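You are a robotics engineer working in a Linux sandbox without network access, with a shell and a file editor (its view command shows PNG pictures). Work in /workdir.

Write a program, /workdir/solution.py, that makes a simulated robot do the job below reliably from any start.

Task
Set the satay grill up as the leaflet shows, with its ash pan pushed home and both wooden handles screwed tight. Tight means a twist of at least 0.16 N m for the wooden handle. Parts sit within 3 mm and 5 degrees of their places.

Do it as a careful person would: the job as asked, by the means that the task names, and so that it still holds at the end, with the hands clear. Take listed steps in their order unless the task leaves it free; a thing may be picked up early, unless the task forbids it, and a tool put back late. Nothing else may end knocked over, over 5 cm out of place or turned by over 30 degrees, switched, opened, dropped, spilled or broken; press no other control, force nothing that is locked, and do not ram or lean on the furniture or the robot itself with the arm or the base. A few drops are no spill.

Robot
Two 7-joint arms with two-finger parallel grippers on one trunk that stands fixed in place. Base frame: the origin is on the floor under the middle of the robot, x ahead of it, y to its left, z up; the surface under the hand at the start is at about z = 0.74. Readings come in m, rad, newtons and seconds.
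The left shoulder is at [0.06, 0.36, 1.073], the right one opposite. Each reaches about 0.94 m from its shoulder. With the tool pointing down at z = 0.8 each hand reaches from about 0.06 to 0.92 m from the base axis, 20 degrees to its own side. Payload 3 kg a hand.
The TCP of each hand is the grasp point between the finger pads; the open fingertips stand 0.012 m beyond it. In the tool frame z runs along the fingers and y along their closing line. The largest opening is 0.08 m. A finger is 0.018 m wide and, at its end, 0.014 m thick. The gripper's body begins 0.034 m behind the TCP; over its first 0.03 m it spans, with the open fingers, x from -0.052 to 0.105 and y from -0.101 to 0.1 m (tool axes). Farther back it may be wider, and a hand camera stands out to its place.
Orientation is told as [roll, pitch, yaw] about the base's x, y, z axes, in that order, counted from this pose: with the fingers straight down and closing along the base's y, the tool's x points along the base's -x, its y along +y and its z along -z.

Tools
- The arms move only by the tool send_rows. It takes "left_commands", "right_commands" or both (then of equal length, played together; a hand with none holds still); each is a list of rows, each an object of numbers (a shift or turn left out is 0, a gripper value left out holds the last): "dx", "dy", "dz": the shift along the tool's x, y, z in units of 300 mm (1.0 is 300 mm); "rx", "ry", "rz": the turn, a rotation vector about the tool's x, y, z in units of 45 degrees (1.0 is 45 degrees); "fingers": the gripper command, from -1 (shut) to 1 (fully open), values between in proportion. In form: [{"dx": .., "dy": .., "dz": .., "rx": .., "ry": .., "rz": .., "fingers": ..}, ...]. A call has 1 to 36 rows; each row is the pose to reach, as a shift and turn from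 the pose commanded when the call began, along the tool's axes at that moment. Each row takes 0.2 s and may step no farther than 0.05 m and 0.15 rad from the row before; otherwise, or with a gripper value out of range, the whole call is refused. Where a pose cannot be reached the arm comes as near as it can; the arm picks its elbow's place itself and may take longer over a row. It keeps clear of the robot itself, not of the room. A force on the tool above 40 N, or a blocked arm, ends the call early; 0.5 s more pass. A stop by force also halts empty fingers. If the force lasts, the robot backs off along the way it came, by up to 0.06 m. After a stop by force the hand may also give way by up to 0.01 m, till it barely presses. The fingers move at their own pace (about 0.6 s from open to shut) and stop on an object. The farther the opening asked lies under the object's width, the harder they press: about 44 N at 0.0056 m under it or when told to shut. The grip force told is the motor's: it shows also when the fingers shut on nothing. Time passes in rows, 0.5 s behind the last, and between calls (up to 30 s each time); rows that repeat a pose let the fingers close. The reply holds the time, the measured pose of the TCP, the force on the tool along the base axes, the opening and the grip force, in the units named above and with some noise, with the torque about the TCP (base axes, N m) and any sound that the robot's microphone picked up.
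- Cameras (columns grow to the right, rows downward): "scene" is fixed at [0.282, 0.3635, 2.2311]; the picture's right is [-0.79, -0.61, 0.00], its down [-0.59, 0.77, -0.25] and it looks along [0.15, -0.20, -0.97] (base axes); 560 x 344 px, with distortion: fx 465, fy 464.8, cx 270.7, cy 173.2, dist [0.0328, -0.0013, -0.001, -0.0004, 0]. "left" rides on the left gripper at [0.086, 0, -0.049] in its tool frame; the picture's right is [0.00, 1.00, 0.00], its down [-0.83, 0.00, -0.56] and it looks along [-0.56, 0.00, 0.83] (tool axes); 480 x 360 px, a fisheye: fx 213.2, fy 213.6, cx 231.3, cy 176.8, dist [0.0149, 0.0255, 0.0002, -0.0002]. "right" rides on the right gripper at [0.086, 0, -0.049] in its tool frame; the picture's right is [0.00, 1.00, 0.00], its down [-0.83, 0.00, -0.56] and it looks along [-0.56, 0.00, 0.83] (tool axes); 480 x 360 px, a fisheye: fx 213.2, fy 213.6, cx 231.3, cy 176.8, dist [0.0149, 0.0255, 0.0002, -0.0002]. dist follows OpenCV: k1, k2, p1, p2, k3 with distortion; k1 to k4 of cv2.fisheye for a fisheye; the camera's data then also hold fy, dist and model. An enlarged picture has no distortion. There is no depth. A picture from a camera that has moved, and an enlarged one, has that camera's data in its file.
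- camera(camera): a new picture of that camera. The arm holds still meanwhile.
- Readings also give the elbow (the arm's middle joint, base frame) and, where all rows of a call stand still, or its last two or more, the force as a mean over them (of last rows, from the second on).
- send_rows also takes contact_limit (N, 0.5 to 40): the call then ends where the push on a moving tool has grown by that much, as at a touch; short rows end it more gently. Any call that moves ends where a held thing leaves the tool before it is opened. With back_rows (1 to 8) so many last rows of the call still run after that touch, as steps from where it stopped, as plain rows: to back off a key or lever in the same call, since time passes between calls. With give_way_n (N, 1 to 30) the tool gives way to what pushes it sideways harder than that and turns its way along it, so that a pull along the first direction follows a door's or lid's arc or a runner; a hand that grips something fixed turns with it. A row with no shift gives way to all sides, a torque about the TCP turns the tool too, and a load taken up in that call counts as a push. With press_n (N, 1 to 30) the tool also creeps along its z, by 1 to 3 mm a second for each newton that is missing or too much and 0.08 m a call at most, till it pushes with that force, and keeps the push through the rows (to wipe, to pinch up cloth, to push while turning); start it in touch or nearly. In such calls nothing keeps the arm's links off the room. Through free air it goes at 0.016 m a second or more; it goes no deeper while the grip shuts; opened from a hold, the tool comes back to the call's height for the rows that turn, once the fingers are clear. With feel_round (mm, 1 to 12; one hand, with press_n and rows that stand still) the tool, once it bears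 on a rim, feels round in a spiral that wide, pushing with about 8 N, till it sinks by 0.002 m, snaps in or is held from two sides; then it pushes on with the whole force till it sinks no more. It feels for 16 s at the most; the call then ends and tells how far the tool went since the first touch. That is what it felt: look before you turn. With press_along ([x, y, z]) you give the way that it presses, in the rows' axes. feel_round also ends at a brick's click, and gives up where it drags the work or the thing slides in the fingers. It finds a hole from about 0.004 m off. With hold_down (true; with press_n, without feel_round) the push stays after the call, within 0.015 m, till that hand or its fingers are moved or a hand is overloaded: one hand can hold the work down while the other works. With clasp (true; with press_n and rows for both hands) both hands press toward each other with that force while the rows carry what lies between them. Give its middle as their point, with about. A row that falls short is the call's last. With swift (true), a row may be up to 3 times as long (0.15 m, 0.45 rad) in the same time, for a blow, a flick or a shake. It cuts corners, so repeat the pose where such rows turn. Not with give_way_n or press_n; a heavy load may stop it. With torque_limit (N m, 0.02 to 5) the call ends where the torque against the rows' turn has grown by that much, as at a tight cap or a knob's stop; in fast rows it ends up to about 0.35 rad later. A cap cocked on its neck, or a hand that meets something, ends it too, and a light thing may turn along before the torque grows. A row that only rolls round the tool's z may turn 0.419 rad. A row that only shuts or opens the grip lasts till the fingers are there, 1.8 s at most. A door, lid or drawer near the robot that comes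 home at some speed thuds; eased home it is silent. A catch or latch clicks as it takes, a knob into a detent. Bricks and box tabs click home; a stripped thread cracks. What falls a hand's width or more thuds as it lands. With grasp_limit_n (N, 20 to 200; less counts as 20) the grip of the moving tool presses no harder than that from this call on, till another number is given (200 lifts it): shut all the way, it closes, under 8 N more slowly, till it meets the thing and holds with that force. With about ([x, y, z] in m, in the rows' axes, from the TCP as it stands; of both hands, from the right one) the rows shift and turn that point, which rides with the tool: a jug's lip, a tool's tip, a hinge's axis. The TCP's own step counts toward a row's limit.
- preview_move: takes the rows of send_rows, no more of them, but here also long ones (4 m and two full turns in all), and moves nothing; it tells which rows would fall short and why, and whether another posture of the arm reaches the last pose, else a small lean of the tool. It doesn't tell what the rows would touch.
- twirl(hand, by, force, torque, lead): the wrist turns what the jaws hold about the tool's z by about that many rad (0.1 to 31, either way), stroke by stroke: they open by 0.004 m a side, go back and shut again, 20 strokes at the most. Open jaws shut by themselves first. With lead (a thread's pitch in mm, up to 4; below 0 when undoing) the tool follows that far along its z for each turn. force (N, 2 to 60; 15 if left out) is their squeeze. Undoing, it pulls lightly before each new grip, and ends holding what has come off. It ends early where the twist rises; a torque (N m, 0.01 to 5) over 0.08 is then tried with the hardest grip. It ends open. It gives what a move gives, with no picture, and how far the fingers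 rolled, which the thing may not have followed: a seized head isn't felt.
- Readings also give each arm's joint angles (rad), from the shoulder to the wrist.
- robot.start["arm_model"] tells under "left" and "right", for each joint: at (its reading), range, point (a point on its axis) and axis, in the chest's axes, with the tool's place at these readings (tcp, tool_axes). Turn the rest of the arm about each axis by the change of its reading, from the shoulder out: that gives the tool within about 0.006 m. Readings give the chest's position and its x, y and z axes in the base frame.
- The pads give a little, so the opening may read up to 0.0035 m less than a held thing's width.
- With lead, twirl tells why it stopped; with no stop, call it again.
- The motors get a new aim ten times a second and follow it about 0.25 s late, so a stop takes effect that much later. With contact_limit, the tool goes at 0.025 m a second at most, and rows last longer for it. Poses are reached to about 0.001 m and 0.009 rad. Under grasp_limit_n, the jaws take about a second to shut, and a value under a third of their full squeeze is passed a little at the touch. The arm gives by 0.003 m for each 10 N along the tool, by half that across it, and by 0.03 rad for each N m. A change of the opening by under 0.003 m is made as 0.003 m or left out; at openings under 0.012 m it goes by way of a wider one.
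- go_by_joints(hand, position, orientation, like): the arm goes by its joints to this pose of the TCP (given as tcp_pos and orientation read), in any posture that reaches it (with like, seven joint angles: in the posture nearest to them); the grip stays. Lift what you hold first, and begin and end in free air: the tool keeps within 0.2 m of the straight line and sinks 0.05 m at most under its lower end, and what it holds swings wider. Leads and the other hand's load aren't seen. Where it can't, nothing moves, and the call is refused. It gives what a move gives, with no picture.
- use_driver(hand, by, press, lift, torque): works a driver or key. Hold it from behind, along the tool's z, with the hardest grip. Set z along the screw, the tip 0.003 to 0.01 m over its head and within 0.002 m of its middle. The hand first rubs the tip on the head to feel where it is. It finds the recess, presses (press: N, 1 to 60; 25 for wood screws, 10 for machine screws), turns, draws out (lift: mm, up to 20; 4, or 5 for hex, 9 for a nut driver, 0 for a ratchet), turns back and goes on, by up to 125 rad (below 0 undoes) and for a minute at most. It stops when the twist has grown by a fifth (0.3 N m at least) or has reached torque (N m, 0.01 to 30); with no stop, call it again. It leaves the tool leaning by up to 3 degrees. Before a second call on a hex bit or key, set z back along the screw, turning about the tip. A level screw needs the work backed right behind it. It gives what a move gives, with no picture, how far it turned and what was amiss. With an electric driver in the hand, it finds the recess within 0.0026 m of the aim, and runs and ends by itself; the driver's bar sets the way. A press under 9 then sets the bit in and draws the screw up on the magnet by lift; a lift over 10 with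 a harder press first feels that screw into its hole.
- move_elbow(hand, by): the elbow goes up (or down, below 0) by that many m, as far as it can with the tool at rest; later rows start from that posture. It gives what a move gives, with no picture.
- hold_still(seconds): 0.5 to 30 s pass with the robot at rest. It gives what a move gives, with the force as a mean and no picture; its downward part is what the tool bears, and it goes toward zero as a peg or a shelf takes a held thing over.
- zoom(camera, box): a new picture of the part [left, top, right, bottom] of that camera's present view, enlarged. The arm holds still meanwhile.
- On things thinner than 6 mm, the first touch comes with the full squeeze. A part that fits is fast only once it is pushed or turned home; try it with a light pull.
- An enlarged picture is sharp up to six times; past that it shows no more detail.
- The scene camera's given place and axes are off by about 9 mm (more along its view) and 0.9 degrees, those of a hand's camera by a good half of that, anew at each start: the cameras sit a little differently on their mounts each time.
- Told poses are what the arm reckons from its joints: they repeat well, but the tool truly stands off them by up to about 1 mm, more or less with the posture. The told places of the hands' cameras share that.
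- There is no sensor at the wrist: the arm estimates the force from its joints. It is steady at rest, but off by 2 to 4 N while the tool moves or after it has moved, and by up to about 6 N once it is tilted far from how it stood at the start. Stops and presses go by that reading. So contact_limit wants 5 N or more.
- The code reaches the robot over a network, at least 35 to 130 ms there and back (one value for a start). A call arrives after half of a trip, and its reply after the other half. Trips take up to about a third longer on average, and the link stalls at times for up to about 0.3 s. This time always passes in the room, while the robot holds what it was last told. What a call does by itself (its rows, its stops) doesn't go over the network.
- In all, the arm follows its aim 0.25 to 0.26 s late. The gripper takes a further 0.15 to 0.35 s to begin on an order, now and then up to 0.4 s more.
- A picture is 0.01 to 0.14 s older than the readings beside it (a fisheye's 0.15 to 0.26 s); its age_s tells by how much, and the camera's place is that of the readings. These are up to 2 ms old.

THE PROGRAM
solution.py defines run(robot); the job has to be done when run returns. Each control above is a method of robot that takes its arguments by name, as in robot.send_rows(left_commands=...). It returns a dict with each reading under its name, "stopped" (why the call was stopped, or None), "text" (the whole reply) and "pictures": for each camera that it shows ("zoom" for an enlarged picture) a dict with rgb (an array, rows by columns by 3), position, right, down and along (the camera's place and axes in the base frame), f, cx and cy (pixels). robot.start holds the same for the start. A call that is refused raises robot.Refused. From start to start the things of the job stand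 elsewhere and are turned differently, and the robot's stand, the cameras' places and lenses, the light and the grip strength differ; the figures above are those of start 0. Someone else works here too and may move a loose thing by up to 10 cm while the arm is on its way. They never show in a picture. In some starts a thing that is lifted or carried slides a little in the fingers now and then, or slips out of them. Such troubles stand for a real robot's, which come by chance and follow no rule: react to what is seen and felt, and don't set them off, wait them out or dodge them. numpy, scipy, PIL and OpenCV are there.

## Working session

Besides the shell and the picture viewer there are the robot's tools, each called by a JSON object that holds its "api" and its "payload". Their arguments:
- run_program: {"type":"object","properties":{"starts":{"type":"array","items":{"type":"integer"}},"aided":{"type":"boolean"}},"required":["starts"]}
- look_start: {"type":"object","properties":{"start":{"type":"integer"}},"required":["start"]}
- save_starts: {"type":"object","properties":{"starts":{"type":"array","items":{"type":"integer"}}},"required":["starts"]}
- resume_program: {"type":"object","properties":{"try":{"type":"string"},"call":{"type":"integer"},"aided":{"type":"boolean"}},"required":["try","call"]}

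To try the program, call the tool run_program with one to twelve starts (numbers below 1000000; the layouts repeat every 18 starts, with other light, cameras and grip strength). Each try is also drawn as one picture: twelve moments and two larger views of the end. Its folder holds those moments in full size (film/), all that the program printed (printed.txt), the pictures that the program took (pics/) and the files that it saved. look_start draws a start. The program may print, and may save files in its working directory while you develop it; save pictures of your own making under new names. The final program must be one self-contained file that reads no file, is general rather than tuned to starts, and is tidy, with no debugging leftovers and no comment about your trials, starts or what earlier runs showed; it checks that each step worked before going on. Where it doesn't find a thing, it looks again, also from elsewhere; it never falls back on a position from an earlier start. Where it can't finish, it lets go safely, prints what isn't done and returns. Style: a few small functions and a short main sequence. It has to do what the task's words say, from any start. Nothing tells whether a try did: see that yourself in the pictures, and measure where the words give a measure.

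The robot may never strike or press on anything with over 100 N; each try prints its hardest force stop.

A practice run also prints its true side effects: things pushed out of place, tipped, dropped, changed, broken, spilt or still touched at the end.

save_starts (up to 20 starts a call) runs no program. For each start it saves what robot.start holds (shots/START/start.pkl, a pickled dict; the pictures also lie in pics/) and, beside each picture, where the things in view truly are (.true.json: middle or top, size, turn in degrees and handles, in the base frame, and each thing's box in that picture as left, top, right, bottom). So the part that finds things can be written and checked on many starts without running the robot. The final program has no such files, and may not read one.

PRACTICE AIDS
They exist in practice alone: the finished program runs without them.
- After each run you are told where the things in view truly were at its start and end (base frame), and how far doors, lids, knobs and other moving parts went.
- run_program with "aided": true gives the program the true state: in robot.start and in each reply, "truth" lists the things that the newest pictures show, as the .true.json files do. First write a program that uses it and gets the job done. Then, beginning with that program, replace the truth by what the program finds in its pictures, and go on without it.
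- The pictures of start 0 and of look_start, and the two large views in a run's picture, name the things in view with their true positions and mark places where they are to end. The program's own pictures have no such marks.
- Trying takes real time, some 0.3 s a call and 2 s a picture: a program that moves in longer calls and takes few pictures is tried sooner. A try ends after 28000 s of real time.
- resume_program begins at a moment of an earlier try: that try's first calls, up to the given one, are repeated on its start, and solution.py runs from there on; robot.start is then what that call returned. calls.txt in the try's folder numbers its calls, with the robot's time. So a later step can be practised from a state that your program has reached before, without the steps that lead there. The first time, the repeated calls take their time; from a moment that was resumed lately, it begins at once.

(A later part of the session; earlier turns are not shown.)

```bash
cd /workdir; cat src/c_vision.py; cat dev/load.py; cat /tmp/y4.py; ls runs | tail; ls runs/032*
```

```text
# ---------------------------------------------------------------- pictures

GAMMA = 2.2
FAR = 9


class View:
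    """A picture from an arm's camera, and the hand that may hide things in it."""

    def __init__(self, picture, arm):
        self.picture, self.arm, self.told = picture, arm, camera_pose(picture)
        self.hand, self.correction = (arm.hand, arm.pose), np.eye(4)
        self.image = cv2.GaussianBlur((picture["rgb"].astype(np.float32) + 25) ** GAMMA, (0, 0), 0.7)
        self.grain = np.median(steps_in(np.log(self.image))) + 0.01

    @property
    def pose(self):
        return self.correction @ self.told @ self.arm.mount_error

    def pixels(self, points):
        return project(self.picture, points)

    def trace(self, shape, pose, shown):
        """The pixels of some of a shape's edge points (pose: camera frame), and the edges' directions there."""
        pixels, ahead = (self.pixels(apply(pose, points.astype(pose.dtype)[shown]))
                         for points in (shape.points, shape.points + 0.5 * MM * shape.tangents))
        return pixels, unit(ahead - pixels)

    def inside(self, pixels):
        height, width = self.image.shape[:2]
        framed = ((pixels > 3) & (pixels < (width - 4, height - 4))).all(-1)
        return framed & (norm(pixels - (self.picture["cx"], self.picture["cy"]), axis=-1) < 1.12 * self.picture["f"])

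    def sample(self, image, pixels):
        pixels = pixels.astype(np.float32)
        return cv2.remap(image, pixels, None, cv2.INTER_LINEAR, borderMode=cv2.BORDER_REPLICATE)

    def hidden(self, points, blocks):
        """Whether each point (camera frame) lies behind one of the given shapes."""
        result = np.zeros(len(points), bool)
        for shape, pose in blocks:
            into = inv(pose) @ self.pose
            result |= shape.hides(apply(into, points), into[:3, 3], 1 * MM)
        return result

    def depths(self, shape, pose, reach):
        """How far off the shape is at each pixel, grown by about that much."""
        points, image = apply(inv(self.pose) @ pose, shape.cloud), np.full(self.image.shape[:2], FAR, np.float32)
        points = points[np.argsort(-norm(points, axis=1))]
        points = points[points[:, 2] > 0.025]
        for (u, v), depth in zip(self.pixels(points).round().astype(int), norm(points, axis=1)):
            cv2.circle(image, (u, v), round(reach * self.picture["f"] / depth), depth, -1)
        return image


def camera_pose(picture):
    pose = shift(*picture["position"])
    axes = np.c_[picture["right"], picture["down"], picture["along"]]
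    pose[:3, :3] = Rotation.from_matrix(axes).as_matrix()
    return pose


def project(picture, points):
    """The pixels of points that are given in the camera's frame, in a fisheye or an enlarged picture."""
    angle = np.arctan2(norm(points[..., :2], axis=-1, keepdims=True), points[..., 2:])
    if "dist" in picture:
        radius = angle * (1 + sum(k * angle ** (2 * i + 2) for i, k in enumerate(picture["dist"])))
    else:
        radius = np.tan(angle.clip(max=1.5))
    return unit(points[..., :2]) * radius * (picture["f"], picture.get("fy", picture["f"])) + (picture["cx"], picture["cy"])


def steps_in(colours):
    return norm(colours[:, 2:] - colours[:, :-2], axis=2)


def edges_across(view, pixels, along, reach):
    """The edges on a line across each pixel: their ratings from 0 to 1 and their exact offsets."""
    line = pixels[:, None] + np.arange(-reach - 1, reach + 2)[:, None] * along[:, None, ::-1] * (1, -1)
    colours = sum(view.sample(view.image, line + k * along[:, None]) for k in (-2, 0, 2))
    step, contrast = steps_in(colours), steps_in(np.log(colours)) / view.grain
    left, right = np.roll(step, 1, 1), np.roll(step, -1, 1)
    peak = (step > left) & (step >= right)
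    peak[:, [0, -1]] = False
    offsets = np.where(peak, (right - left) / (2 * (2 * step - left - right) + 1e-6), 0)
    return peak * contrast ** 2 / (contrast ** 2 + 14), offsets + np.arange(-reach, reach + 1)


def contrast_along(view, shape, poses):
    """The mean contrast across all edges of a flat shape, at each of the poses."""
    pixels, along = view.trace(shape, inv(view.pose) @ poses, slice(None))
    one, other = (view.sample(view.image, pixels + along[..., ::-1] * (side, -side)) for side in (1, -1))
    return norm(np.log(one / other), axis=2).mean(1)


def measure(shape, view, placing, blocks, x, reach):
    """For each edge point that shows: the edges across it, and how many pixels it moves
    across per unit of each unknown."""
    pose = placing(x, view)
    shown = shape.outline(inv(pose)[:3, 3])
    shown = shown[view.inside(view.pixels(apply(pose, shape.points[shown])))]
    shown = shown[~view.hidden(apply(pose, shape.points[shown]), blocks)]
    if not len(shown):
        return np.zeros((0, 2 * reach + 1)), np.zeros((0, 2 * reach + 1)), np.zeros((0, len(x)))
    points, (pixels, along) = shape.points[shown], view.trace(shape, pose, shown)
    moves = [view.pixels(apply(placing(x + step, view), points)) - pixels for step in np.eye(len(x)) * 0.01]
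    return *edges_across(view, pixels, along, reach), (moves * along[:, ::-1] * (1, -1)).sum(-1).T / 0.01


def search_edges(peaks, slopes):
    """A shrinking random search for the change of the unknowns that meets the most edges."""
    random, size, reach = np.random.default_rng(0), slopes.shape[1], peaks.shape[1] // 2
    mean, spread = np.zeros(size), np.eye(size)
    rows = np.arange(len(peaks))
    for _ in range(10):
        width = np.sqrt(((slopes @ spread) * slopes).sum(1).mean())
        smooth = gaussian_filter1d(peaks, max(0.7, width / 6), axis=1, mode="constant")
        tries = np.vstack([mean, random.multivariate_normal(mean, spread, 500)])
        columns = np.clip((tries @ slopes.T).round().astype(int) + reach, 0, 2 * reach)
        best = tries[np.argsort(-smooth[rows, columns].mean(1))[:25]]
        mean, spread = best[:8].mean(0), 0.7 * np.cov(best.T) + 0.2 * spread
    return mean


def fit(sights, size):
    """Fits shapes to the edges in pictures. A sight is a shape, a view, placing(x, view) and what
    may hide the shape. The placing is the shape's pose in the camera's frame for unknowns x, each
    expected within about 1. Gives x and the share of the edges that were found."""
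    x, share = np.zeros(size), 0.0
    for reach, width in [(60, None), (6, 2.0), (5, 1.2), (4, 0.8), (4, 0.8)]:
        peaks, offsets, slopes = map(np.vstack, zip(*(measure(*sight, x, reach) for sight in sights)))
        if len(peaks) < 12:
            return x, 0.0
        if width is None:
            few = slice(None, None, 1 + len(peaks) // 1200)
            x = search_edges(peaks[few], slopes[few])
            continue
        change = np.zeros(size)
        for _ in range(6):
            weights = peaks * np.exp(-0.5 * ((offsets - (slopes @ change)[:, None]) / width) ** 2)
            normal = slopes.T @ (slopes * weights.sum(1)[:, None]) + 4 * np.eye(size)
            change = np.linalg.solve(normal, slopes.T @ (weights * offsets).sum(1) - 4 * x)
        x, share = x + change, (weights.max(1) > 0.25).mean()
    return x, share


def fit_pose(shape, pose, views, axes, spread, blocks=()):
    """Fits a pose that may be off by about the spread: mm along and degrees about the axes."""
    free = np.diag(spread * MM_AND_DEG)[np.array(spread) > 0]

    def moved(x):
        return axes @ nudge(x @ free) @ inv(axes) @ pose

    def placing(x, view):
        return inv(view.pose) @ moved(x)

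    x, share = fit([(shape, view, placing, [view.hand, *blocks]) for view in views], len(free))
    return moved(x), share
import sys,pickle,time,glob; sys.path.insert(0,'/workdir')
def source(parts='abcdefgh'): return ''.join(open(f).read() for f in sorted(glob.glob('/workdir/src/[%s]_*.py'%parts)))
def survey(s): return pickle.load(open(f'/workdir/runs/012_start{s}/survey.pkl' if s<9 else f'/workdir/runs/013_start{s+18}/survey.pkl','rb'))
from PIL import Image
def sheet(ims,name,cols=3,rot=True):
    import numpy as np
    ims=[i[::-1,::-1] if rot else i for i in ims]
    h=max(i.shape[0] for i in ims); w=max(i.shape[1] for i in ims)
    ims=[np.pad(i,((0,h-i.shape[0]),(0,w-i.shape[1]),(0,0))) for i in ims]
    while len(ims)%cols: ims.append(np.zeros_like(ims[0]))
    Image.fromarray(np.vstack([np.hstack(ims[i:i+cols]) for i in range(0,len(ims),cols)])).save(name)
def true_pose(t):
    n=t['name'].split()[-1]; P=flat(*t['centre'][:2],t['foot_top_z'][0],t['yaw']*DEG)
    if n=='grill': return n,GRILL,P@shift(y=0.0295)
    if n=='pan': return n,PAN,P@shift(y=-0.033)
    if n=='handle': return n,HANDLE,(flat(*t['centre'],t['yaw']*DEG)@turn(y=-PI/2) if t['tilt']>45 else flat(*t['centre'],0))@shift(z=-0.0265)
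    if n=='block': return n,BLOCK,P@turn(z=PI/2)
    S=dict(grate=GRATE,log=LOG,bar=BAR,shield=SHIELD,pot=POT,lid=LID).get(n)
    return n,S,P
def all_truth(D):
    T={}
    for v in D:
        for t in v.get('truth') or []: T[(t['name'],tuple(t['centre']))]=t
    return [x for x in map(true_pose,T.values()) if x[1]]
class FakeArm:
    def __init__(s,name): import numpy as np; s.name=name; s.side=1 if name=='left' else -1; s.mount_error=np.eye(4); s.hand=hand_shape(80); s.table_tint=None; s.mount=shift(0.086,0,-0.049)@turn(y=-0.597)@turn(z=PI/2); s.pose=np.eye(4)
def views_of(s,tags=('park',0,1,2,3,4)):
    A={n:FakeArm(n) for n in('left','right')}; D=[v for v in survey(s) if v['tag'] in tags]
    return [View(v['pic'],A[v['hand']]) for v in D],list(A.values()),all_truth([v for v in survey(s) if v['tag']!='leaflet'])
def world_of(s):
    W=fake_world(); d=pickle.load(open(f'/workdir/dev/world{s}.pkl','rb'))
    K={k.name:k for k in LEAFLET_ORDER+[GRILL,BLOCK]}
    W.things=[Thing(K[n],p) for n,p in d['things']]; W.heaps=d['heaps']; W.top=d['top']; return W
def draw_world(W,label=''):
    R=W.relief(); h=R.floors[0][::3,::3].astype(float).clip(0); im=cv2.applyColorMap((np.sqrt(h/280)*255).clip(0,255).astype(np.uint8),cv2.COLORMAP_TURBO)[...,::-1].copy(); im[(W.top==0)&(h<4)]=40
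    im=im[::-1,::-1][20:300,40:580].copy(); cv2.putText(im,str(label),(5,25),0,0.8,(255,255,255),2); return im
def load_pic(path):
    import json, numpy as np
    d=json.load(open(path.replace('.png','.json'))); d['rgb']=np.array(Image.open(path).convert('RGB')); return d
def overlay(view,bodies,box=None,k=3):
    import numpy as np, cv2
    im=cv2.resize(view.picture['rgb'],None,fx=k,fy=k,interpolation=cv2.INTER_CUBIC); im=(255*(im/255.)**0.7).astype(np.uint8)
    for (shape,pose),col in zip(bodies,[(255,0,0),(0,255,0),(0,255,255),(255,0,255),(255,255,0)]*4):
        P=inv(view.pose)@pose; i=shape.outline(inv(P)[:3,3]); pts=apply(P,shape.points[i]); pts=pts[pts[:,2]>0.005]
        for u,v in (view.pixels(pts)+0.5)*k-0.5: cv2.circle(im,(int(round(u)),int(round(v))),1,col,-1)
    return im if box is None else im[box[1]*k:box[3]*k,box[0]*k:box[2]*k]
def run_views(run):
    """{call: View} for a run, with its calibration, and the fits that it made"""
    import numpy as np, os
    d=f'/workdir/runs/{run}'; calls=[int(l.split()[0]) for l in open(d+'/calls.txt') if l.split()[-1]=='camera']
    pics=[p for p in sorted(glob.glob(d+'/pics/*.png')) if not os.path.basename(p).startswith('000') and 'zoom' not in p]
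    st=pickle.load(open(sorted(glob.glob(d+'/state*.pkl'))[0],'rb')); A={}
    for n,(m,t) in zip(('left','right'),st['arms']): A[n]=FakeArm(n); A[n].mount_error=m; A[n].table_tint=t
    class Lazy(dict):
        def __missing__(s,c):
            p=pics[calls.index(c)]; s[c]=View(load_pic(p),A[p.split('_')[-1][:-4]]); return s[c]
    V=Lazy(); V.calls=calls
    return V,pickle.load(open(d+'/fits.pkl','rb'))
def run_fits(run):
    """views, and fits as dicts with the true centre"""
    import re, numpy as np
    V,F=run_views(run); K={k.name:k for k in LEAFLET_ORDER+[GRILL,BLOCK]}; out=[]
    L=[l for l in open(f'/workdir/runs/{run}/log.txt') if '    fit ' in l]; assert len(L)==len(F)
    for f,l in zip(F,L):
        m=re.search(r'err (\[.*?\]) tilt (\S+)/\S+ yaw (\S+)/',l); k=K[f[1]]
        out.append(dict(call=f[0],kind=k,init=f[2],pose=f[3],axes=f[4],spread=f[5],who=l.split()[3],n=len(f[6]),more=f[8:],
            true=None if not m else apply(f[3],k.shape.middle)[0]-np.array(eval(m[1]))*MM,tilt=m and float(m[2]),yaw=m and float(m[3])))
    return V,out
def recalibrate(run,V):
    G=pickle.load(open(sorted(glob.glob(f'/workdir/runs/{run}/state*.pkl'))[0],'rb'))['things'][0][1]
    W=[V[c] for c in V.calls[:12]]
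    for v in W: v.hand=(hand_shape(80),v.tool)
    G,q,E=calibrate(W,G); G,q,E=max((G,q,E),calibrate(W,G),key=lambda r:r[1])
    for a,e in E.items(): a.mount_error=e
    return G

class Run:
    """A run of the newer log format: its views by call, and its fits with views, blocks and truth."""
    def __init__(s,run):
        import re, os, numpy as np
        s.d=d=f'/workdir/runs/{run}'; s.K={k.name:k for k in LEAFLET_ORDER+[GRILL,BLOCK]}
        s.calls=[int(l.split()[0]) for l in open(d+'/calls.txt') if l.split()[-1] in('camera','zoom')]
        s.pics=[p for p in sorted(glob.glob(d+'/pics/*.png')) if not os.path.basename(p).startswith('000')]
        s.calls=s.calls[-len(s.pics):]
        F=pickle.load(open(d+'/fits.pkl','rb')) or []; L=[l for l in open(d+'/log.txt') if '    fit ' in l]; assert len(L)==len(F); s.fits=[]; s.cache={}
        for f,l in zip(F,L):
            m=re.search(r'err (\[.*?\]) tilt (\S+)/\S+ yaw (\S+)/',l); k=s.K[f[1]]
            s.fits.append(dict(call=f[0],kind=k,init=f[2],pose=f[3],axes=f[4],spread=f[5],who=l.split()[3],poses=f[6],tools=f[7],blocks=f[8],q=float(l.split(' q ')[1].split()[0]),
                true=None if not m else apply(f[3],k.shape.middle)[0]-np.array(eval(m[1]))*MM,tilt=m and float(m[2]),yaw=m and float(m[3])))
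    def picture(s,c): return load_pic(s.pics[s.calls.index(c)])
    def blocks(s,f): return [(s.K[n].shape if isinstance(n,str) else hand_shape(n),P) for n,P in f['blocks']]
    def views(s,f):
        import numpy as np
        out=[]; i=s.calls.index(f['call'])
        for P,T in zip(f['poses'],f['tools']):
            c=min(s.calls[max(0,i-1):i+1][::-1],key=lambda c:round(norm(np.array(s.picture(c)['position'])-(T@FakeArm('left').mount)[:3,3]),3))
            a=FakeArm('left'); v=View(s.picture(c),a); a.mount_error=inv(v.told)@P
            hands=[(n,B) for n,B in f['blocks'] if not isinstance(n,str) and norm(B[:3,3]-T[:3,3])<0.003]
            v.hand=(hand_shape(hands[0][0] if hands else f['kind'].grasps[0].opening//2*2 if f['kind'].grasps else 14),T); out.append(v)
        return out
    def at(s,call,who=None): return [f for f in s.fits if f['call']==call and who in(None,f['who'])][-1]

def first_views(run):
    R=Run(run); A={n:FakeArm(n) for n in('left','right')}
    V=[View(load_pic(p),A[p.split('_')[-1][:-4]]) for p in R.pics[:12]]
    st=pickle.load(open(sorted(glob.glob(R.d+'/state*.pkl'))[0],'rb'))
    return R,V,A,st

def fake_view(pic,arm):
    arm.pose=camera_pose(pic)@inv(arm.mount); return View(pic,arm)
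def survey_at(run,call):
    """The 12 views of the survey that begins after that call, and the last state before it."""
    import os
    R=Run(run); A={n:FakeArm(n) for n in('left','right')}; S=sorted(glob.glob(R.d+'/state*.pkl'),key=lambda p:int(p.split('state')[-1][:-4]))
    before=[p for p in S if int(p.split('state')[-1][:-4])<=call] or S[:1]; st=pickle.load(open(before[-1],'rb'))
    for n,(m,t) in zip(A,st['arms']): A[n].mount_error=m; A[n].table_tint=t
    i=[c>call for c in R.calls].index(True)
    V=[fake_view(load_pic(p),A[p.split('_')[-1][:-4]]) for p in R.pics[i:i+12]]
    return V,[Thing(R.K[n],p,None if k is None else R.K[n].seats[k]) for n,p,k in st['things']]

def fake_world(V=None,things=(),heaps=None,top=None):
    W=World.__new__(World); W.link=None; W.fallen=[]; W.things=list(things); W.heaps=np.zeros(CELLS.shape[:2]) if heaps is None else heaps.astype(float); W.top=top; W.arms=[]
    for name,side in(('left',1),('right',-1)):
        old=[v.arm for v in V or [] if v.arm.name==name]
        a=old[0] if old else FakeArm(name); a.load=None; a.mishaps=[]
        a.parked=flat(0.48,0.03+side*0.6,1.04,-side*1.15)@DOWN@turn(y=-0.35); a.posture=lambda t,side=side:Posture(side,np.asarray(t)); a.parked_balls=a.posture(a.parked).balls; a.pose=a.parked
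        W.arms.append(a)
    return W
def state_of(run,call,after=False):
    d=f'/workdir/runs/{run}'; S=sorted(glob.glob(d+'/state*.pkl'),key=lambda p:int(p.split('state')[-1][:-4])); n=lambda p:int(p.split('state')[-1][:-4])
    return pickle.load(open([p for p in S if n(p)>call][0] if after else ([p for p in S if n(p)<=call] or S[:1])[-1],'rb'))
def with_stand(W):
    front=cv2.dilate(W.top,disc(3)).argmax(0); front[front==0]=np.median(front[front>0]); W.heaps=np.where(STAND,15,W.heaps.clip(0)-PIT*(np.c_[:len(W.heaps)]<front)); return W

class Plain:
    """A run of the final build: its pictures by call, with the cameras calibrated anew from the first survey."""
    def __init__(s,run,grill=None):
        import os
        s.d=d=f'/workdir/runs/{run}'; s.calls=[int(l.split()[0]) for l in open(d+'/calls.txt') if l.split()[-1] in('camera','zoom')]
        s.pics=[p for p in sorted(glob.glob(d+'/pics/*.png')) if not os.path.basename(p).startswith('000')]; assert len(s.pics)==len(s.calls)
        s.arms={n:FakeArm(n) for n in('left','right')}; s.world=fake_world(); s.world.arms=list(s.arms.values())
        for a in s.world.arms: a.load=None
        s.first=[s.view(c) for c in s.calls[:12]]; find_grill(s.world,s.first)
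    def view(s,c,opening=80,arm=None):
        p=s.pics[s.calls.index(c)]; a=s.arms[arm or p.split('_')[-1][:-4]]; a.hand=hand_shape(opening); return fake_view(load_pic(p),a)
exec(open('/workdir/dev/load.py').read()); exec(source('abcdefg'))
R=Plain('032_start1009'); W=R.world; arm=R.arms['right']; seat=PAN.seats[0]
own=R.view(144,28); fits=[]
for g in PAN.grasps:
    pan=Thing(PAN,arm.pose@inv(g.pose)); fits.append((abs(pan.pose[2,2]),pan,g))
_,pan,g=max(fits,key=lambda f:f[0]); W.things.append(pan); arm.load,arm.held=pan,inv(g.pose)
def rep(c): print(c,'held chg',np.round(twist_of(arm.held@g.pose)/MM_AND_DEG,1),'pan in grill',np.round(twist_of(inv(W.grill.pose@seat)@pan.pose)/MM_AND_DEG,1),np.round(W.grill.pose[:3,3]/MM,1))
refit_load(W,arm,[own]); rep(144)
for c in (146,149,153,156,162,165,168,172):
    side=R.view(c+1,80,'left'); own=R.view(c,28)
    fs,q=fit_grill(W,side,3); W.put_grill(fs); G,q2=fit_grill(W,own,1.5); W.put_grill(G); side.correction=G@inv(fs)
    refit_load(W,arm,[own,side]); rep(c)
032_start1007
032_start1008
032_start1009
032_start1010
032_start1011
033_start1004
034_start1004
035_start1004
036_start1004
037_start1004
runs/032_start1000:
calls.txt
film
film.png
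pics
printed.txt
solution.py

runs/032_start1001:
calls.txt
film
film.png
pics
printed.txt
solution.py

runs/032_start1002:
calls.txt
film
film.png
pics
printed.txt
solution.py

runs/032_start1003:
calls.txt
film
film.png
pics
printed.txt
solution.py

runs/032_start1004:
calls.txt
film
film.png
pics
printed.txt
solution.py

runs/032_start1005:
calls.txt
film
film.png
pics
printed.txt
solution.py

runs/032_start1006:
calls.txt
film
film.png
pics
printed.txt
solution.py

runs/032_start1007:
calls.txt
film
film.png
pics
printed.txt
solution.py

runs/032_start1008:
calls.txt
film
film.png
pics
printed.txt
solution.py

runs/032_start1009:
calls.txt
film
film.png
pics
printed.txt
solution.py

runs/032_start1010:
calls.txt
film
film.png
pics
printed.txt
solution.py

runs/032_start1011:
calls.txt
film
film.png
pics
printed.txt
solution.py
```

```bash
cd /workdir; for r in 033 034 035 036 037; do echo == $r; ls runs/${r}_start1004; cat runs/${r}_start1004/printed.txt | cut -c1-700 | head -20; done; grep -h twirl runs/03[01]*/log.txt | cut -c1-420 | head -8
```

```text
== 033
calls.txt
film
film.png
printed.txt
solution.py
0 ['t: 452.3', 'left_tcp_pos: [0.7147, 0.228, 0.8618]', 'left_orientation: [0.0, 0.005, -1.453]', 'left_contact_force: [-0.2, 1.6, 0.0]', 'left_mean force: [-0.13, 1.56, -0.08]', 'left_ft_torque: [-0.17, -0.11, 0.16]', 'left_opening: 0.049', 'left_grip_force: 0.0', 'left_joint angles: [-0.037, 0.639, 0.265, 1.733, -0.227, 0.801, -1.115]', 'left_elbow: [0.313, 0.3471, 1.2789]', 'fingers rolled: 3.456', 'strokes: 5', 'stopped: the twist at the wrist rose to the torque asked for'] the twist at the wrist rose to the torque asked for
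1 ['t: 464.1', 'left_tcp_pos: [0.7149, 0.2281, 0.8619]', 'left_orientation: [0.0, 0.005, -1.483]', 'left_contact_force: [0.1, -0.3, 0.0]', 'left_mean force: [-0.02, -0.44, 0.03]', 'left_ft_torque: [0.06, -0.02, 0.15]', 'left_opening: 0.0479', 'left_grip_force: 0.0', 'left_joint angles: [-0.04, 0.639, 0.271, 1.733, -0.232, 0.801, -1.143]', 'left_elbow: [0.313, 0.3482, 1.279]', 'fingers rolled: 0.017', 'strokes: 2', 'stopped: the twist at the wrist rose to the torque asked for'] the twist at the wrist rose to the torque asked for
2 ['t: 477.3', 'left_tcp_pos: [0.7168, 0.2291, 0.8622]', 'left_orientation: [0.002, 0.007, -1.841]', 'left_contact_force: [0.3, 1.5, -0.5]', 'left_mean force: [0.35, 1.37, -0.37]', 'left_ft_torque: [-0.11, -0.12, 0.12]', 'left_opening: 0.0479', 'left_grip_force: 0.1', 'left_joint angles: [-0.098, 0.653, 0.335, 1.726, -0.288, 0.808, -1.47]', 'left_elbow: [0.315, 0.358, 1.2771]', 'fingers rolled: 0.279', 'strokes: 2', 'stopped: the twist at the wrist rose to the torque asked for'] the twist at the wrist rose to the torque asked for
3 ['t: 489.2', 'left_tcp_pos: [0.717, 0.2287, 0.8622]', 'left_orientation: [0.001, 0.005, -1.894]', 'left_contact_force: [0.1, -0.1, -1.0]', 'left_mean force: [0.1, -0.2, -1.01]', 'left_ft_torque: [0.06, -0.06, 0.11]', 'left_opening: 0.0479', 'left_grip_force: 0.1', 'left_joint angles: [-0.106, 0.656, 0.344, 1.724, -0.295, 0.81, -1.517]', 'left_elbow: [0.3159, 0.3592, 1.2759]', 'fingers rolled: 0.017', 'strokes: 2', 'stopped: the twist at the wrist rose to the torque asked for'] the twist at the wrist rose to the torque asked for
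== 034
calls.txt
film
film.png
printed.txt
solution.py
['t: 438.9', 'left_tcp_pos: [0.7096, 0.2192, 0.8584]', 'left_orientation: [0.0, 0.007, -3.026]', 'left_contact_force: [-0.8, -0.8, -0.8]', 'left_mean force: [-0.74, -0.85, -0.8]', 'left_ft_torque: [0.11, -0.11, 0.03]', 'left_opening: 0.0', 'left_grip_force: 17.8', 'left_joint angles: [-0.267, 0.702, 0.545, 1.742, -0.475, 0.827, -2.527]', 'left_elbow: [0.32, 0.387, 1.269]', 'fingers rolled: 2.583', 'strokes: 2', 'stopped: the grip shut on nothing'] the grip shut on nothing
0 ['t: 441.0', 'left_tcp_pos: [0.7096, 0.2192, 0.8584]', 'left_orientation: [0.0, 0.007, -3.026]', 'left_contact_force: [-0.7, -0.8, -0.8]', 'left_mean force: [-0.73, -0.87, -0.81]', 'left_ft_torque: [0.11, -0.1, 0.01]', 'left_opening: 0.0', 'left_grip_force: 17.3', 'left_joint angles: [-0.267, 0.702, 0.545, 1.742, -0.475, 0.827, -2.527]', 'left_elbow: [0.32, 0.387, 1.269]', 'fingers rolled: 0.0', 'strokes: 0', 'stopped: the jaws are shut, and hold nothing'] the jaws are shut, and hold nothing
1 ['t: 443.1', 'left_tcp_pos: [0.7096, 0.2192, 0.8584]', 'left_orientation: [0.0, 0.007, -3.026]', 'left_contact_force: [-0.8, -0.9, -0.8]', 'left_mean force: [-0.72, -0.85, -0.8]', 'left_ft_torque: [0.11, -0.09, 0.03]', 'left_opening: 0.0', 'left_grip_force: 17.1', 'left_joint angles: [-0.267, 0.702, 0.545, 1.742, -0.475, 0.827, -2.527]', 'left_elbow: [0.32, 0.387, 1.269]', 'fingers rolled: 0.0', 'strokes: 0', 'stopped: the jaws are shut, and hold nothing'] the jaws are shut, and hold nothing
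== 035
calls.txt
film
film.png
pics
printed.txt
solution.py
346.0 [0.7143, 0.2237, 0.8618] [0.002, 0.002, -2.127] [-0.117, 0.656, 0.363, 1.731, -0.307, 0.806, -1.738] [-1.4, 1.6, 0.8] None [] [([0.713, 0.223, 0.85], 89.0)]
409.2 [0.7129, 0.2221, 0.8591] [-0.009, -0.004, 2.226] [-0.403, 0.778, 0.712, 1.712, -0.641, 0.895, -3.473] [-0.3, 0.2, -0.5] None ['fingers rolled: 17.628', 'strokes: 7'] [([0.713, 0.223, 0.847], 160.0)]
432.7 [0.7124, 0.2218, 0.859] [0.0, 0.011, -2.453] [-0.182, 0.674, 0.443, 1.738, -0.391, 0.81, -2.005] [0.0, 0.6, -1.4] the twist at the wrist rose to the torque asked for ['fingers rolled: 1.222', 'strokes: 3'] [([0.714, 0.224, 0.847], 95.0)]
== 036
calls.txt
film
film.png
pics
printed.txt
solution.py
409.1 [0.713, 0.222, 0.8599] [-0.011, -0.003, 2.218] [-0.401, 0.777, 0.712, 1.712, -0.641, 0.895, -3.48] [-0.4, 0.5, -0.3] 0.0486 None ['fingers rolled: 17.628', 'strokes: 7'] [([0.713, 0.223, 0.847], 160.0)]
410.8 [0.713, 0.222, 0.8599] [-0.011, -0.003, 2.218] [-0.401, 0.777, 0.712, 1.712, -0.641, 0.895, -3.48] [-0.4, 0.6, -0.2] 0.0486 None [] [([0.713, 0.223, 0.847], 160.0)]
411.9 [0.713, 0.222, 0.8599] [-0.011, -0.003, 2.218] [-0.401, 0.777, 0.712, 1.712, -0.641, 0.895, -3.48] [-0.5, 0.5, -0.2] 0.0486 None [] [([0.713, 0.223, 0.847], 160.0)]
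443.1 [0.7163, 0.2237, 0.861] [0.0, 0.007, 3.06] [-0.298, 0.724, 0.578, 1.712, -0.503, 0.852, -2.723] [0.1, 0.5, -1.0] 0.0486 the twist at the wrist rose to the torque asked for ['fingers rolled: 2.269', 'strokes: 4'] [([0.717, 0.224, 0.847], 93.0)]
455.3 [0.716, 0.2239, 0.8612] [-0.004, 0.007, 2.897] [-0.319, 0.731, 0.604, 1.714, -0.531, 0.857, -2.868] [0.5, 0.1, 0.2] 0.0483 the twist at the wrist rose to the torque asked for ['fingers rolled: 0.035', 'strokes: 2'] [([0.717, 0.224, 0.847], 88.0)]
473.3 [0.7158, 0.2242, 0.8617] [-0.002, 0.007, 2.871] [-0.325, 0.731, 0.611, 1.716, -0.532, 0.859, -2.892] [0.3, -0.1, -2.2] 0.0479 the twist at the wrist rose to the torque asked for ['fingers rolled: 0.035', 'strokes: 2'] [([0.717, 0.224, 0.847], 88.0)]
== 037
calls.txt
film
film.png
pics
printed.txt
solution.py
445.4 [0.7139, 0.2281, 0.8616] [-0.7, 0.5, -0.7] [0.09, -0.05, 0.06] the twist at the wrist rose to the torque asked for ['fingers rolled: 3.508', 'strokes: 4'] [([0.715, 0.224, 0.847], 88.0)]
452.7 [0.7102, 0.2241, 0.862] [-0.1, 0.5, -0.6] [-0.09, -0.09, -0.02] None ['fingers rolled: -1.501', 'strokes: 2'] [([0.715, 0.224, 0.847], 171.0)]
469.9 [0.7144, 0.2239, 0.8622] [-0.3, -0.3, 0.0] [-0.02, 0.03, 0.09] the twist at the wrist rose to the torque asked for ['fingers rolled: 2.374', 'strokes: 3'] [([0.714, 0.224, 0.847], 88.0)]
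477.8 [0.7142, 0.2232, 0.8625] [0.8, 0.2, 0.0] [-0.09, -0.09, 0.09] None ['fingers rolled: -2.094', 'strokes: 2'] [([0.714, 0.224, 0.847], -154.0)]
495.0 [0.7146, 0.2231, 0.8619] [0.5, 0.9, 0.1] [-0.06, 0.11, 0.31] the twist at the wrist rose to the torque asked for ['fingers rolled: 2.147', 'strokes: 3'] [([0.714, 0.224, 0.847], 88.0)]
512.7 [0.7145, 0.2233, 0.8624] [1.0, 0.3, -0.5] [0.12, 0.13, 0.07] None ['fingers rolled: -2.705', 'strokes: 3'] [([0.714, 0.224, 0.847], -119.0)]
530.2 [0.7136, 0.2237, 0.8623] [0.2, 0.5, 0.2] [-0.18, -0.02, 0.13] the twist at the wrist rose to the torque asked for ['fingers rolled: 2.775', 'strokes: 3'] [([0.714, 0.224, 0.847], 89.0)]
[70 247s]    twirl {'hand': 'right', 'by': 25, 'lead': 1.25, 'torque': 0.3} the twist at the wrist rose to the torque asked for fingers rolled: 18.326 / strokes: 8 [([0.3, 0.7, -1.1], 0.0497)]
[117 390s]    twirl {'hand': 'left', 'by': 25, 'lead': 1.25, 'torque': 0.3}  fingers rolled: 17.453 / strokes: 7 [([0.4, 3.5, -1.3], 0.0483)]
[118 416s]    twirl {'hand': 'left', 'by': 25, 'lead': 1.25, 'torque': 0.3} the twist at the wrist rose to the torque asked for fingers rolled: 1.501 / strokes: 3 [([-0.2, 1.6, -2.3], 0.0485)]
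[69 244s]    twirl {'hand': 'right', 'by': 25, 'lead': 1.25, 'torque': 0.3} the twist at the wrist rose to the torque asked for fingers rolled: 18.57 / strokes: 8 [([1.6, -1.2, 1.5], 0.0484)]
[131 413s]    twirl {'hand': 'left', 'by': 25, 'lead': 1.25, 'torque': 0.3}  fingers rolled: 16.232 / strokes: 6 [([0.8, -0.6, 1.1], 0.0488)]
[132 440s]    twirl {'hand': 'left', 'by': 25, 'lead': 1.25, 'torque': 0.3} the twist at the wrist rose to the torque asked for fingers rolled: 2.356 / strokes: 3 [([1.1, -0.2, 0.5], 0.049)]
[116 319s]    twirl {'hand': 'left', 'by': 25, 'lead': 1.25, 'torque': 0.3}  fingers rolled: 16.755 / strokes: 6 [([0.3, 0.1, -0.4], 0.0485)]
[117 343s]    twirl {'hand': 'left', 'by': 25, 'lead': 1.25, 'torque': 0.3} the twist at the wrist rose to the torque asked for fingers rolled: 1.937 / strokes: 3 [([0.2, 1.1, 1.9], 0.049)]
```

```bash
cd /workdir; sed -n 100,150p runs/032_start1004/calls.txt; cat runs/032_start1004/printed.txt; cat runs/032_start1006/printed.txt; cat runs/032_start1009/printed.txt; sed -n 138,180p runs/032_start1009/calls.txt
```

```text
100 319.3 s send_rows
101 320.3 s send_rows
102 320.4 s camera
103 322.9 s send_rows
104 324.1 s send_rows
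105 325.9 s send_rows
106 325.9 s camera
107 332.9 s send_rows
108 334.3 s move_elbow
109 334.4 s camera
110 334.5 s zoom
111 336.2 s send_rows
112 337.2 s send_rows
113 338.2 s send_rows
114 338.3 s camera
115 338.4 s zoom
116 340.0 s send_rows
117 341.8 s send_rows
118 343.0 s send_rows
119 344.0 s send_rows
120 345.0 s send_rows
121 346.0 s send_rows
122 409.1 s twirl
123 438.9 s twirl
124 441.0 s twirl
125 442.2 s send_rows
126 443.0 s send_rows
127 445.2 s send_rows
128 446.2 s send_rows
129 451.4 s send_rows
130 453.0 s send_rows
131 457.2 s send_rows
132 458.8 s move_elbow
133 458.9 s camera
134 462.4 s send_rows
135 462.5 s camera
136 470.3 s send_rows
137 472.3 s send_rows
138 474.5 s move_elbow
139 474.6 s camera
140 479.2 s send_rows
141 479.3 s camera
142 484.0 s send_rows
143 484.1 s camera
144 487.9 s send_rows
145 488.0 s camera
146 492.7 s send_rows
147 492.8 s camera
148 496.2 s send_rows
149 496.3 s camera
150 504.2 s send_rows
the handle did not get tight
the grill is no longer where it was
the wooden handle could not be lined up
the wooden handle could not be lined up
the left hand did not get where it was sent (stopped in row 17 (left hand): the held thing left the tool; the commanded pose is now the measured one)
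the grill is no longer where it was
the left hand did not get where it was sent (stopped in row 14 (left hand): the held thing left the tool; the commanded pose is now the measured one)
the left hand did not get where it was sent (stopped in row 15 (left hand): the held thing left the tool; the commanded pose is now the measured one)
the grill is no longer where it was
the grill is no longer where it was
the grill is no longer where it was
the grill is no longer where it was
the grill is no longer where it was
the grill is no longer where it was
not done: wooden handle, ash pan, fire grate, charcoal log, skewer bar, wind shield, basting pot, pot lid
the charcoal log is no longer where it was
the right hand did not get where it was sent (stopped in row 4 (right hand): the held thing left the tool; the commanded pose is now the measured one)
the fire grate has left its place
a fire grate was not found
the charcoal log has left its place
no way was found to fit the fire grate
a fire grate was not found
no way was found to fit the fire grate
no way was found to fit the fire grate
a fire grate was not found
a fire grate was not found
a fire grate was not found
a fire grate was not found
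a fire grate was not found
not done: fire grate, charcoal log, basting pot, pot lid
the left hand did not get where it was sent (stopped in row 3 (left hand): the held thing left the tool; the commanded pose is now the measured one)
138 435.1 s send_rows
139 436.2 s send_rows
140 436.2 s camera
141 438.7 s send_rows
142 439.9 s send_rows
143 441.6 s send_rows
144 441.7 s camera
145 444.1 s send_rows
146 444.2 s camera
147 444.2 s zoom
148 446.1 s send_rows
149 446.1 s camera
150 446.2 s zoom
151 448.0 s send_rows
152 454.4 s send_rows
153 454.4 s camera
154 454.5 s zoom
155 461.4 s send_rows
156 461.4 s camera
157 461.5 s zoom
158 463.3 s send_rows
159 464.3 s send_rows
160 465.2 s send_rows
161 471.6 s send_rows
162 471.6 s camera
163 471.7 s zoom
164 478.4 s send_rows
165 478.4 s camera
166 478.5 s zoom
167 480.0 s send_rows
168 480.1 s camera
169 480.1 s zoom
170 482.0 s send_rows
171 488.4 s send_rows
172 488.4 s camera
173 488.5 s zoom
174 490.8 s send_rows
175 492.6 s send_rows
176 492.6 s camera
177 492.8 s zoom
178 499.4 s send_rows
179 501.0 s send_rows
180 502.6 s send_rows
```

```bash
cd /workdir; time python /tmp/y4.py; cat dev/abort2.py; sed -n 1,120p src/d_finding.py
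```

```text
144 held chg [ 2.8  0.2  1.2 -0.  -0.   0. ] pan in grill [   0.  -195.9   -3.6   -0.2   -0.     0.4] [702.5  56.6 740. ]
146 held chg [ 2.8  0.   1.2 -0.1 -0.2 -0. ] pan in grill [  -0.4 -102.5    3.5    0.    -0.    -0.2] [698.7  56.2 740.5]
149 held chg [ 2.8 -0.1  1.3 -0.2 -0.2 -0. ] pan in grill [-2.000e-01 -1.059e+02  3.100e+00  1.000e-01 -0.000e+00 -2.000e-01] [698.8  56.1 740.9]
153 held chg [ 2.9  0.1  1.3 -0.2 -0.3  0. ] pan in grill [-0.1 -0.  -0.3 -0.2 -0.   0. ] [698.6  56.8 740.9]
156 held chg [ 2.9  0.1  1.1 -0.2 -0.4  0.1] pan in grill [-0.000e+00 -1.042e+02  3.900e+00 -3.000e-01  1.000e-01 -3.000e-01] [698.9  55.8 740.4]
162 held chg [ 2.9  0.1  1.2 -0.2 -0.4  0.2] pan in grill [ 0.9 -0.  -0.3 -0.3 -0.1  0. ] [698.5  56.8 740.9]
165 held chg [ 2.8  0.   1.2 -0.3 -0.5  0.2] pan in grill [ 4.000e-01 -1.027e+02  4.700e+00  1.000e-01  1.000e-01 -5.000e-01] [698.7  56.1 740.4]
168 held chg [ 2.8 -0.   1.2 -0.3 -0.4  0.2] pan in grill [ 1.100e+00 -1.064e+02  2.700e+00 -0.000e+00  1.000e-01  0.000e+00] [698.9  56.3 740.3]
172 held chg [ 2.8  0.1  1.3 -0.3 -0.5  0.2] pan in grill [ 2.4  0.  -0.4 -0.  -0.   0. ] [698.5  56.7 740.7]

_let_go = let_go
def let_go(world):
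    _let_go(world); _state['fails'] = _state.get('fails', 0) + 1
    if _state['fails'] > 1: raise RuntimeError('enough')


# ---------------------------------------------------------------- finding things

TABLE = 0.74
CELL = 3 * MM
CORNER = np.array([0.15, -0.85])
CELLS = CORNER + CELL * np.indices((360, 620)).transpose(1, 2, 0)
STAND = (abs(CELLS) < (0.2, 0.54)).all(-1)
PIT = 200
MARGINS = (2, 5, 9, 14)
CROWDING = np.array([np.inf, 3, 1, 0.3, 0])
SEEN, GLIMPSED = 0.45, 0.25


@dataclass(eq=False)
class Thing:
    """A thing and its pose; seat is its place in the grill's frame once it is fitted."""
    kind: Kind
    pose: np.ndarray
    seat: np.ndarray = None

    @property
    def body(self):
        return self.kind.shape, self.pose

    @property
    def middle(self):
        return apply(self.pose, self.kind.shape.middle)[0]


def on_table(pose):
    return flat(*pose[:2, 3], TABLE, yaw_of(pose))


def ramp(values, start, end):
    return np.clip((values - start) / (end - start), 0, 1)


def plane_at(height, cells=CELLS):
    return np.dstack([cells, np.full(cells.shape[:2], TABLE + height * MM)])


def colours_in(view):
    """How much each pixel looks like each stuff, judged against the table's own colour."""
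    light = np.log(cv2.GaussianBlur(view.picture["rgb"].astype(np.float32), (0, 0), 0.8) + 8)
    tint = light - light[..., 1:2] * np.float32([1, 0, 1])
    if view.arm.table_tint is None:
        pixels = view.pixels(apply(inv(view.pose), plane_at(0)[110:240:3, 110:490:3]))
        view.arm.table_tint = np.median(view.sample(tint, pixels)[view.inside(pixels)], 0)
    red, bright, blue = (tint - view.arm.table_tint).transpose(2, 0, 1)
    colours = {"table": ramp(blue, 0.22, 0.1) * ramp(abs(red), 0.16, 0.08),
               "wood": ramp(red + blue / 4, 0.09, 0.17) * ramp(red, -0.02, 0.06),
               "blue": ramp(blue - red, 0.75, 0.95) * ramp(blue, 0.45, 0.6)}
    colours["metal"] = 1 - sum(colours.values()).clip(max=1)
    colours["dark"] = colours["metal"] * ramp(bright, -0.6, -1.0)
    return colours


def footprint(shape, pose):
    """The cells that the shape covers, in a square with the pose's place in its middle."""
    half = int(norm(apply(pose, shape.cloud)[:, :2], axis=1).max() / CELL) + 6
    image = np.zeros((8 * half + 4, 8 * half + 4), np.float32)
    for solid in shape.solids:
        corners = (apply(pose, solid)[:, 1::-1] / CELL + half + 0.5) * 4
        cv2.fillConvexPoly(image, cv2.convexHull(corners.astype(np.int32)), 1)
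    return cv2.resize(image, None, fx=0.25, fy=0.25, interpolation=cv2.INTER_AREA)


def disc(radius):
    return cv2.getStructuringElement(cv2.MORPH_ELLIPSE, (2 * radius + 1, 2 * radius + 1))


def values_at(grid, points, step=CELL):
    cells = ((points[..., :2] - CORNER) / step).astype(int)
    return grid.take(np.ravel_multi_index(cells.T, grid.shape, mode="clip")).T


class Relief:
    """The heights of things on a millimetre grid, grown by several margins."""

    def __init__(self, things, heaps):
        heights = np.full(3 * np.array(heaps.shape), -PIT, np.int16)
        solids = [apply(thing.pose, solid) for thing in things for solid in thing.kind.shape.solids]
        for solid in sorted(solids, key=lambda solid: solid[:, 2].max()):
            corners = ((solid[:, :2] - CORNER) / MM).round().astype(np.int32)[:, ::-1]
            cv2.fillConvexPoly(heights, cv2.convexHull(corners), round((solid[:, 2].max() - TABLE) / MM))
        heights = np.maximum(heights, heaps.astype(np.int16).repeat(3, 0).repeat(3, 1))
        self.floors = []
        for margin, more in zip(MARGINS, np.diff(MARGINS, prepend=0)):
            heights = cv2.dilate(heights, disc(more))
            self.floors.append(heights + np.where(heights > 0, margin, 3).astype(np.int16))

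    def crowding(self, cloud, poses, over=0.0):
        """How much speaks against each pose of the points; without end where they would touch."""
        poses = (shift(*-CORNER, over - TABLE) @ np.reshape(poses, (-1, 4, 4)) / MM).astype(np.float32)
        result = np.zeros(len(poses))
        for i, pose in enumerate(poses):
            x, y, z = pose[:3, :3] @ cloud.T.astype(np.float32) + pose[:3, 3:]
            cells = np.ravel_multi_index((x.astype(int), y.astype(int)), self.floors[0].shape, mode="clip")
            result[i] = CROWDING[sum((z >= floor.take(cells)).all() for floor in self.floors)]
        return result

    def dropped(self, cloud, poses):
        """The poses, each lowered or raised till the points just bear on something."""
        points = apply(poses, cloud)
        floors = values_at(self.floors[0], points, MM) - MARGINS[0]
        poses[:, 2, 3] += (TABLE + floors * MM - points[..., 2]).max(1)
        return poses


def scattered(shape, poses, random, slide, tilt, yaw):
    """Each pose shifted and turned about the shape's middle at random, by about that much."""
    noise = random.normal(size=(len(poses), 6)) * np.c_[slide, slide, slide, tilt, tilt, yaw]
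    turns = Rotation.from_rotvec(noise[:, 3:] * (0, 0, 1)) * Rotation.from_rotvec(noise[:, 3:] * (1, 1, 0))
    moved = poses.copy()
    moved[:, :3, :3] = turns.as_matrix() @ poses[:, :3, :3]
    moved[:, :3, 3] += noise[:, :3] + (poses - moved)[:, :3, :3] @ shape.middle
    return moved

real	0m22.449s
user	0m37.701s
sys	0m0.360s
```

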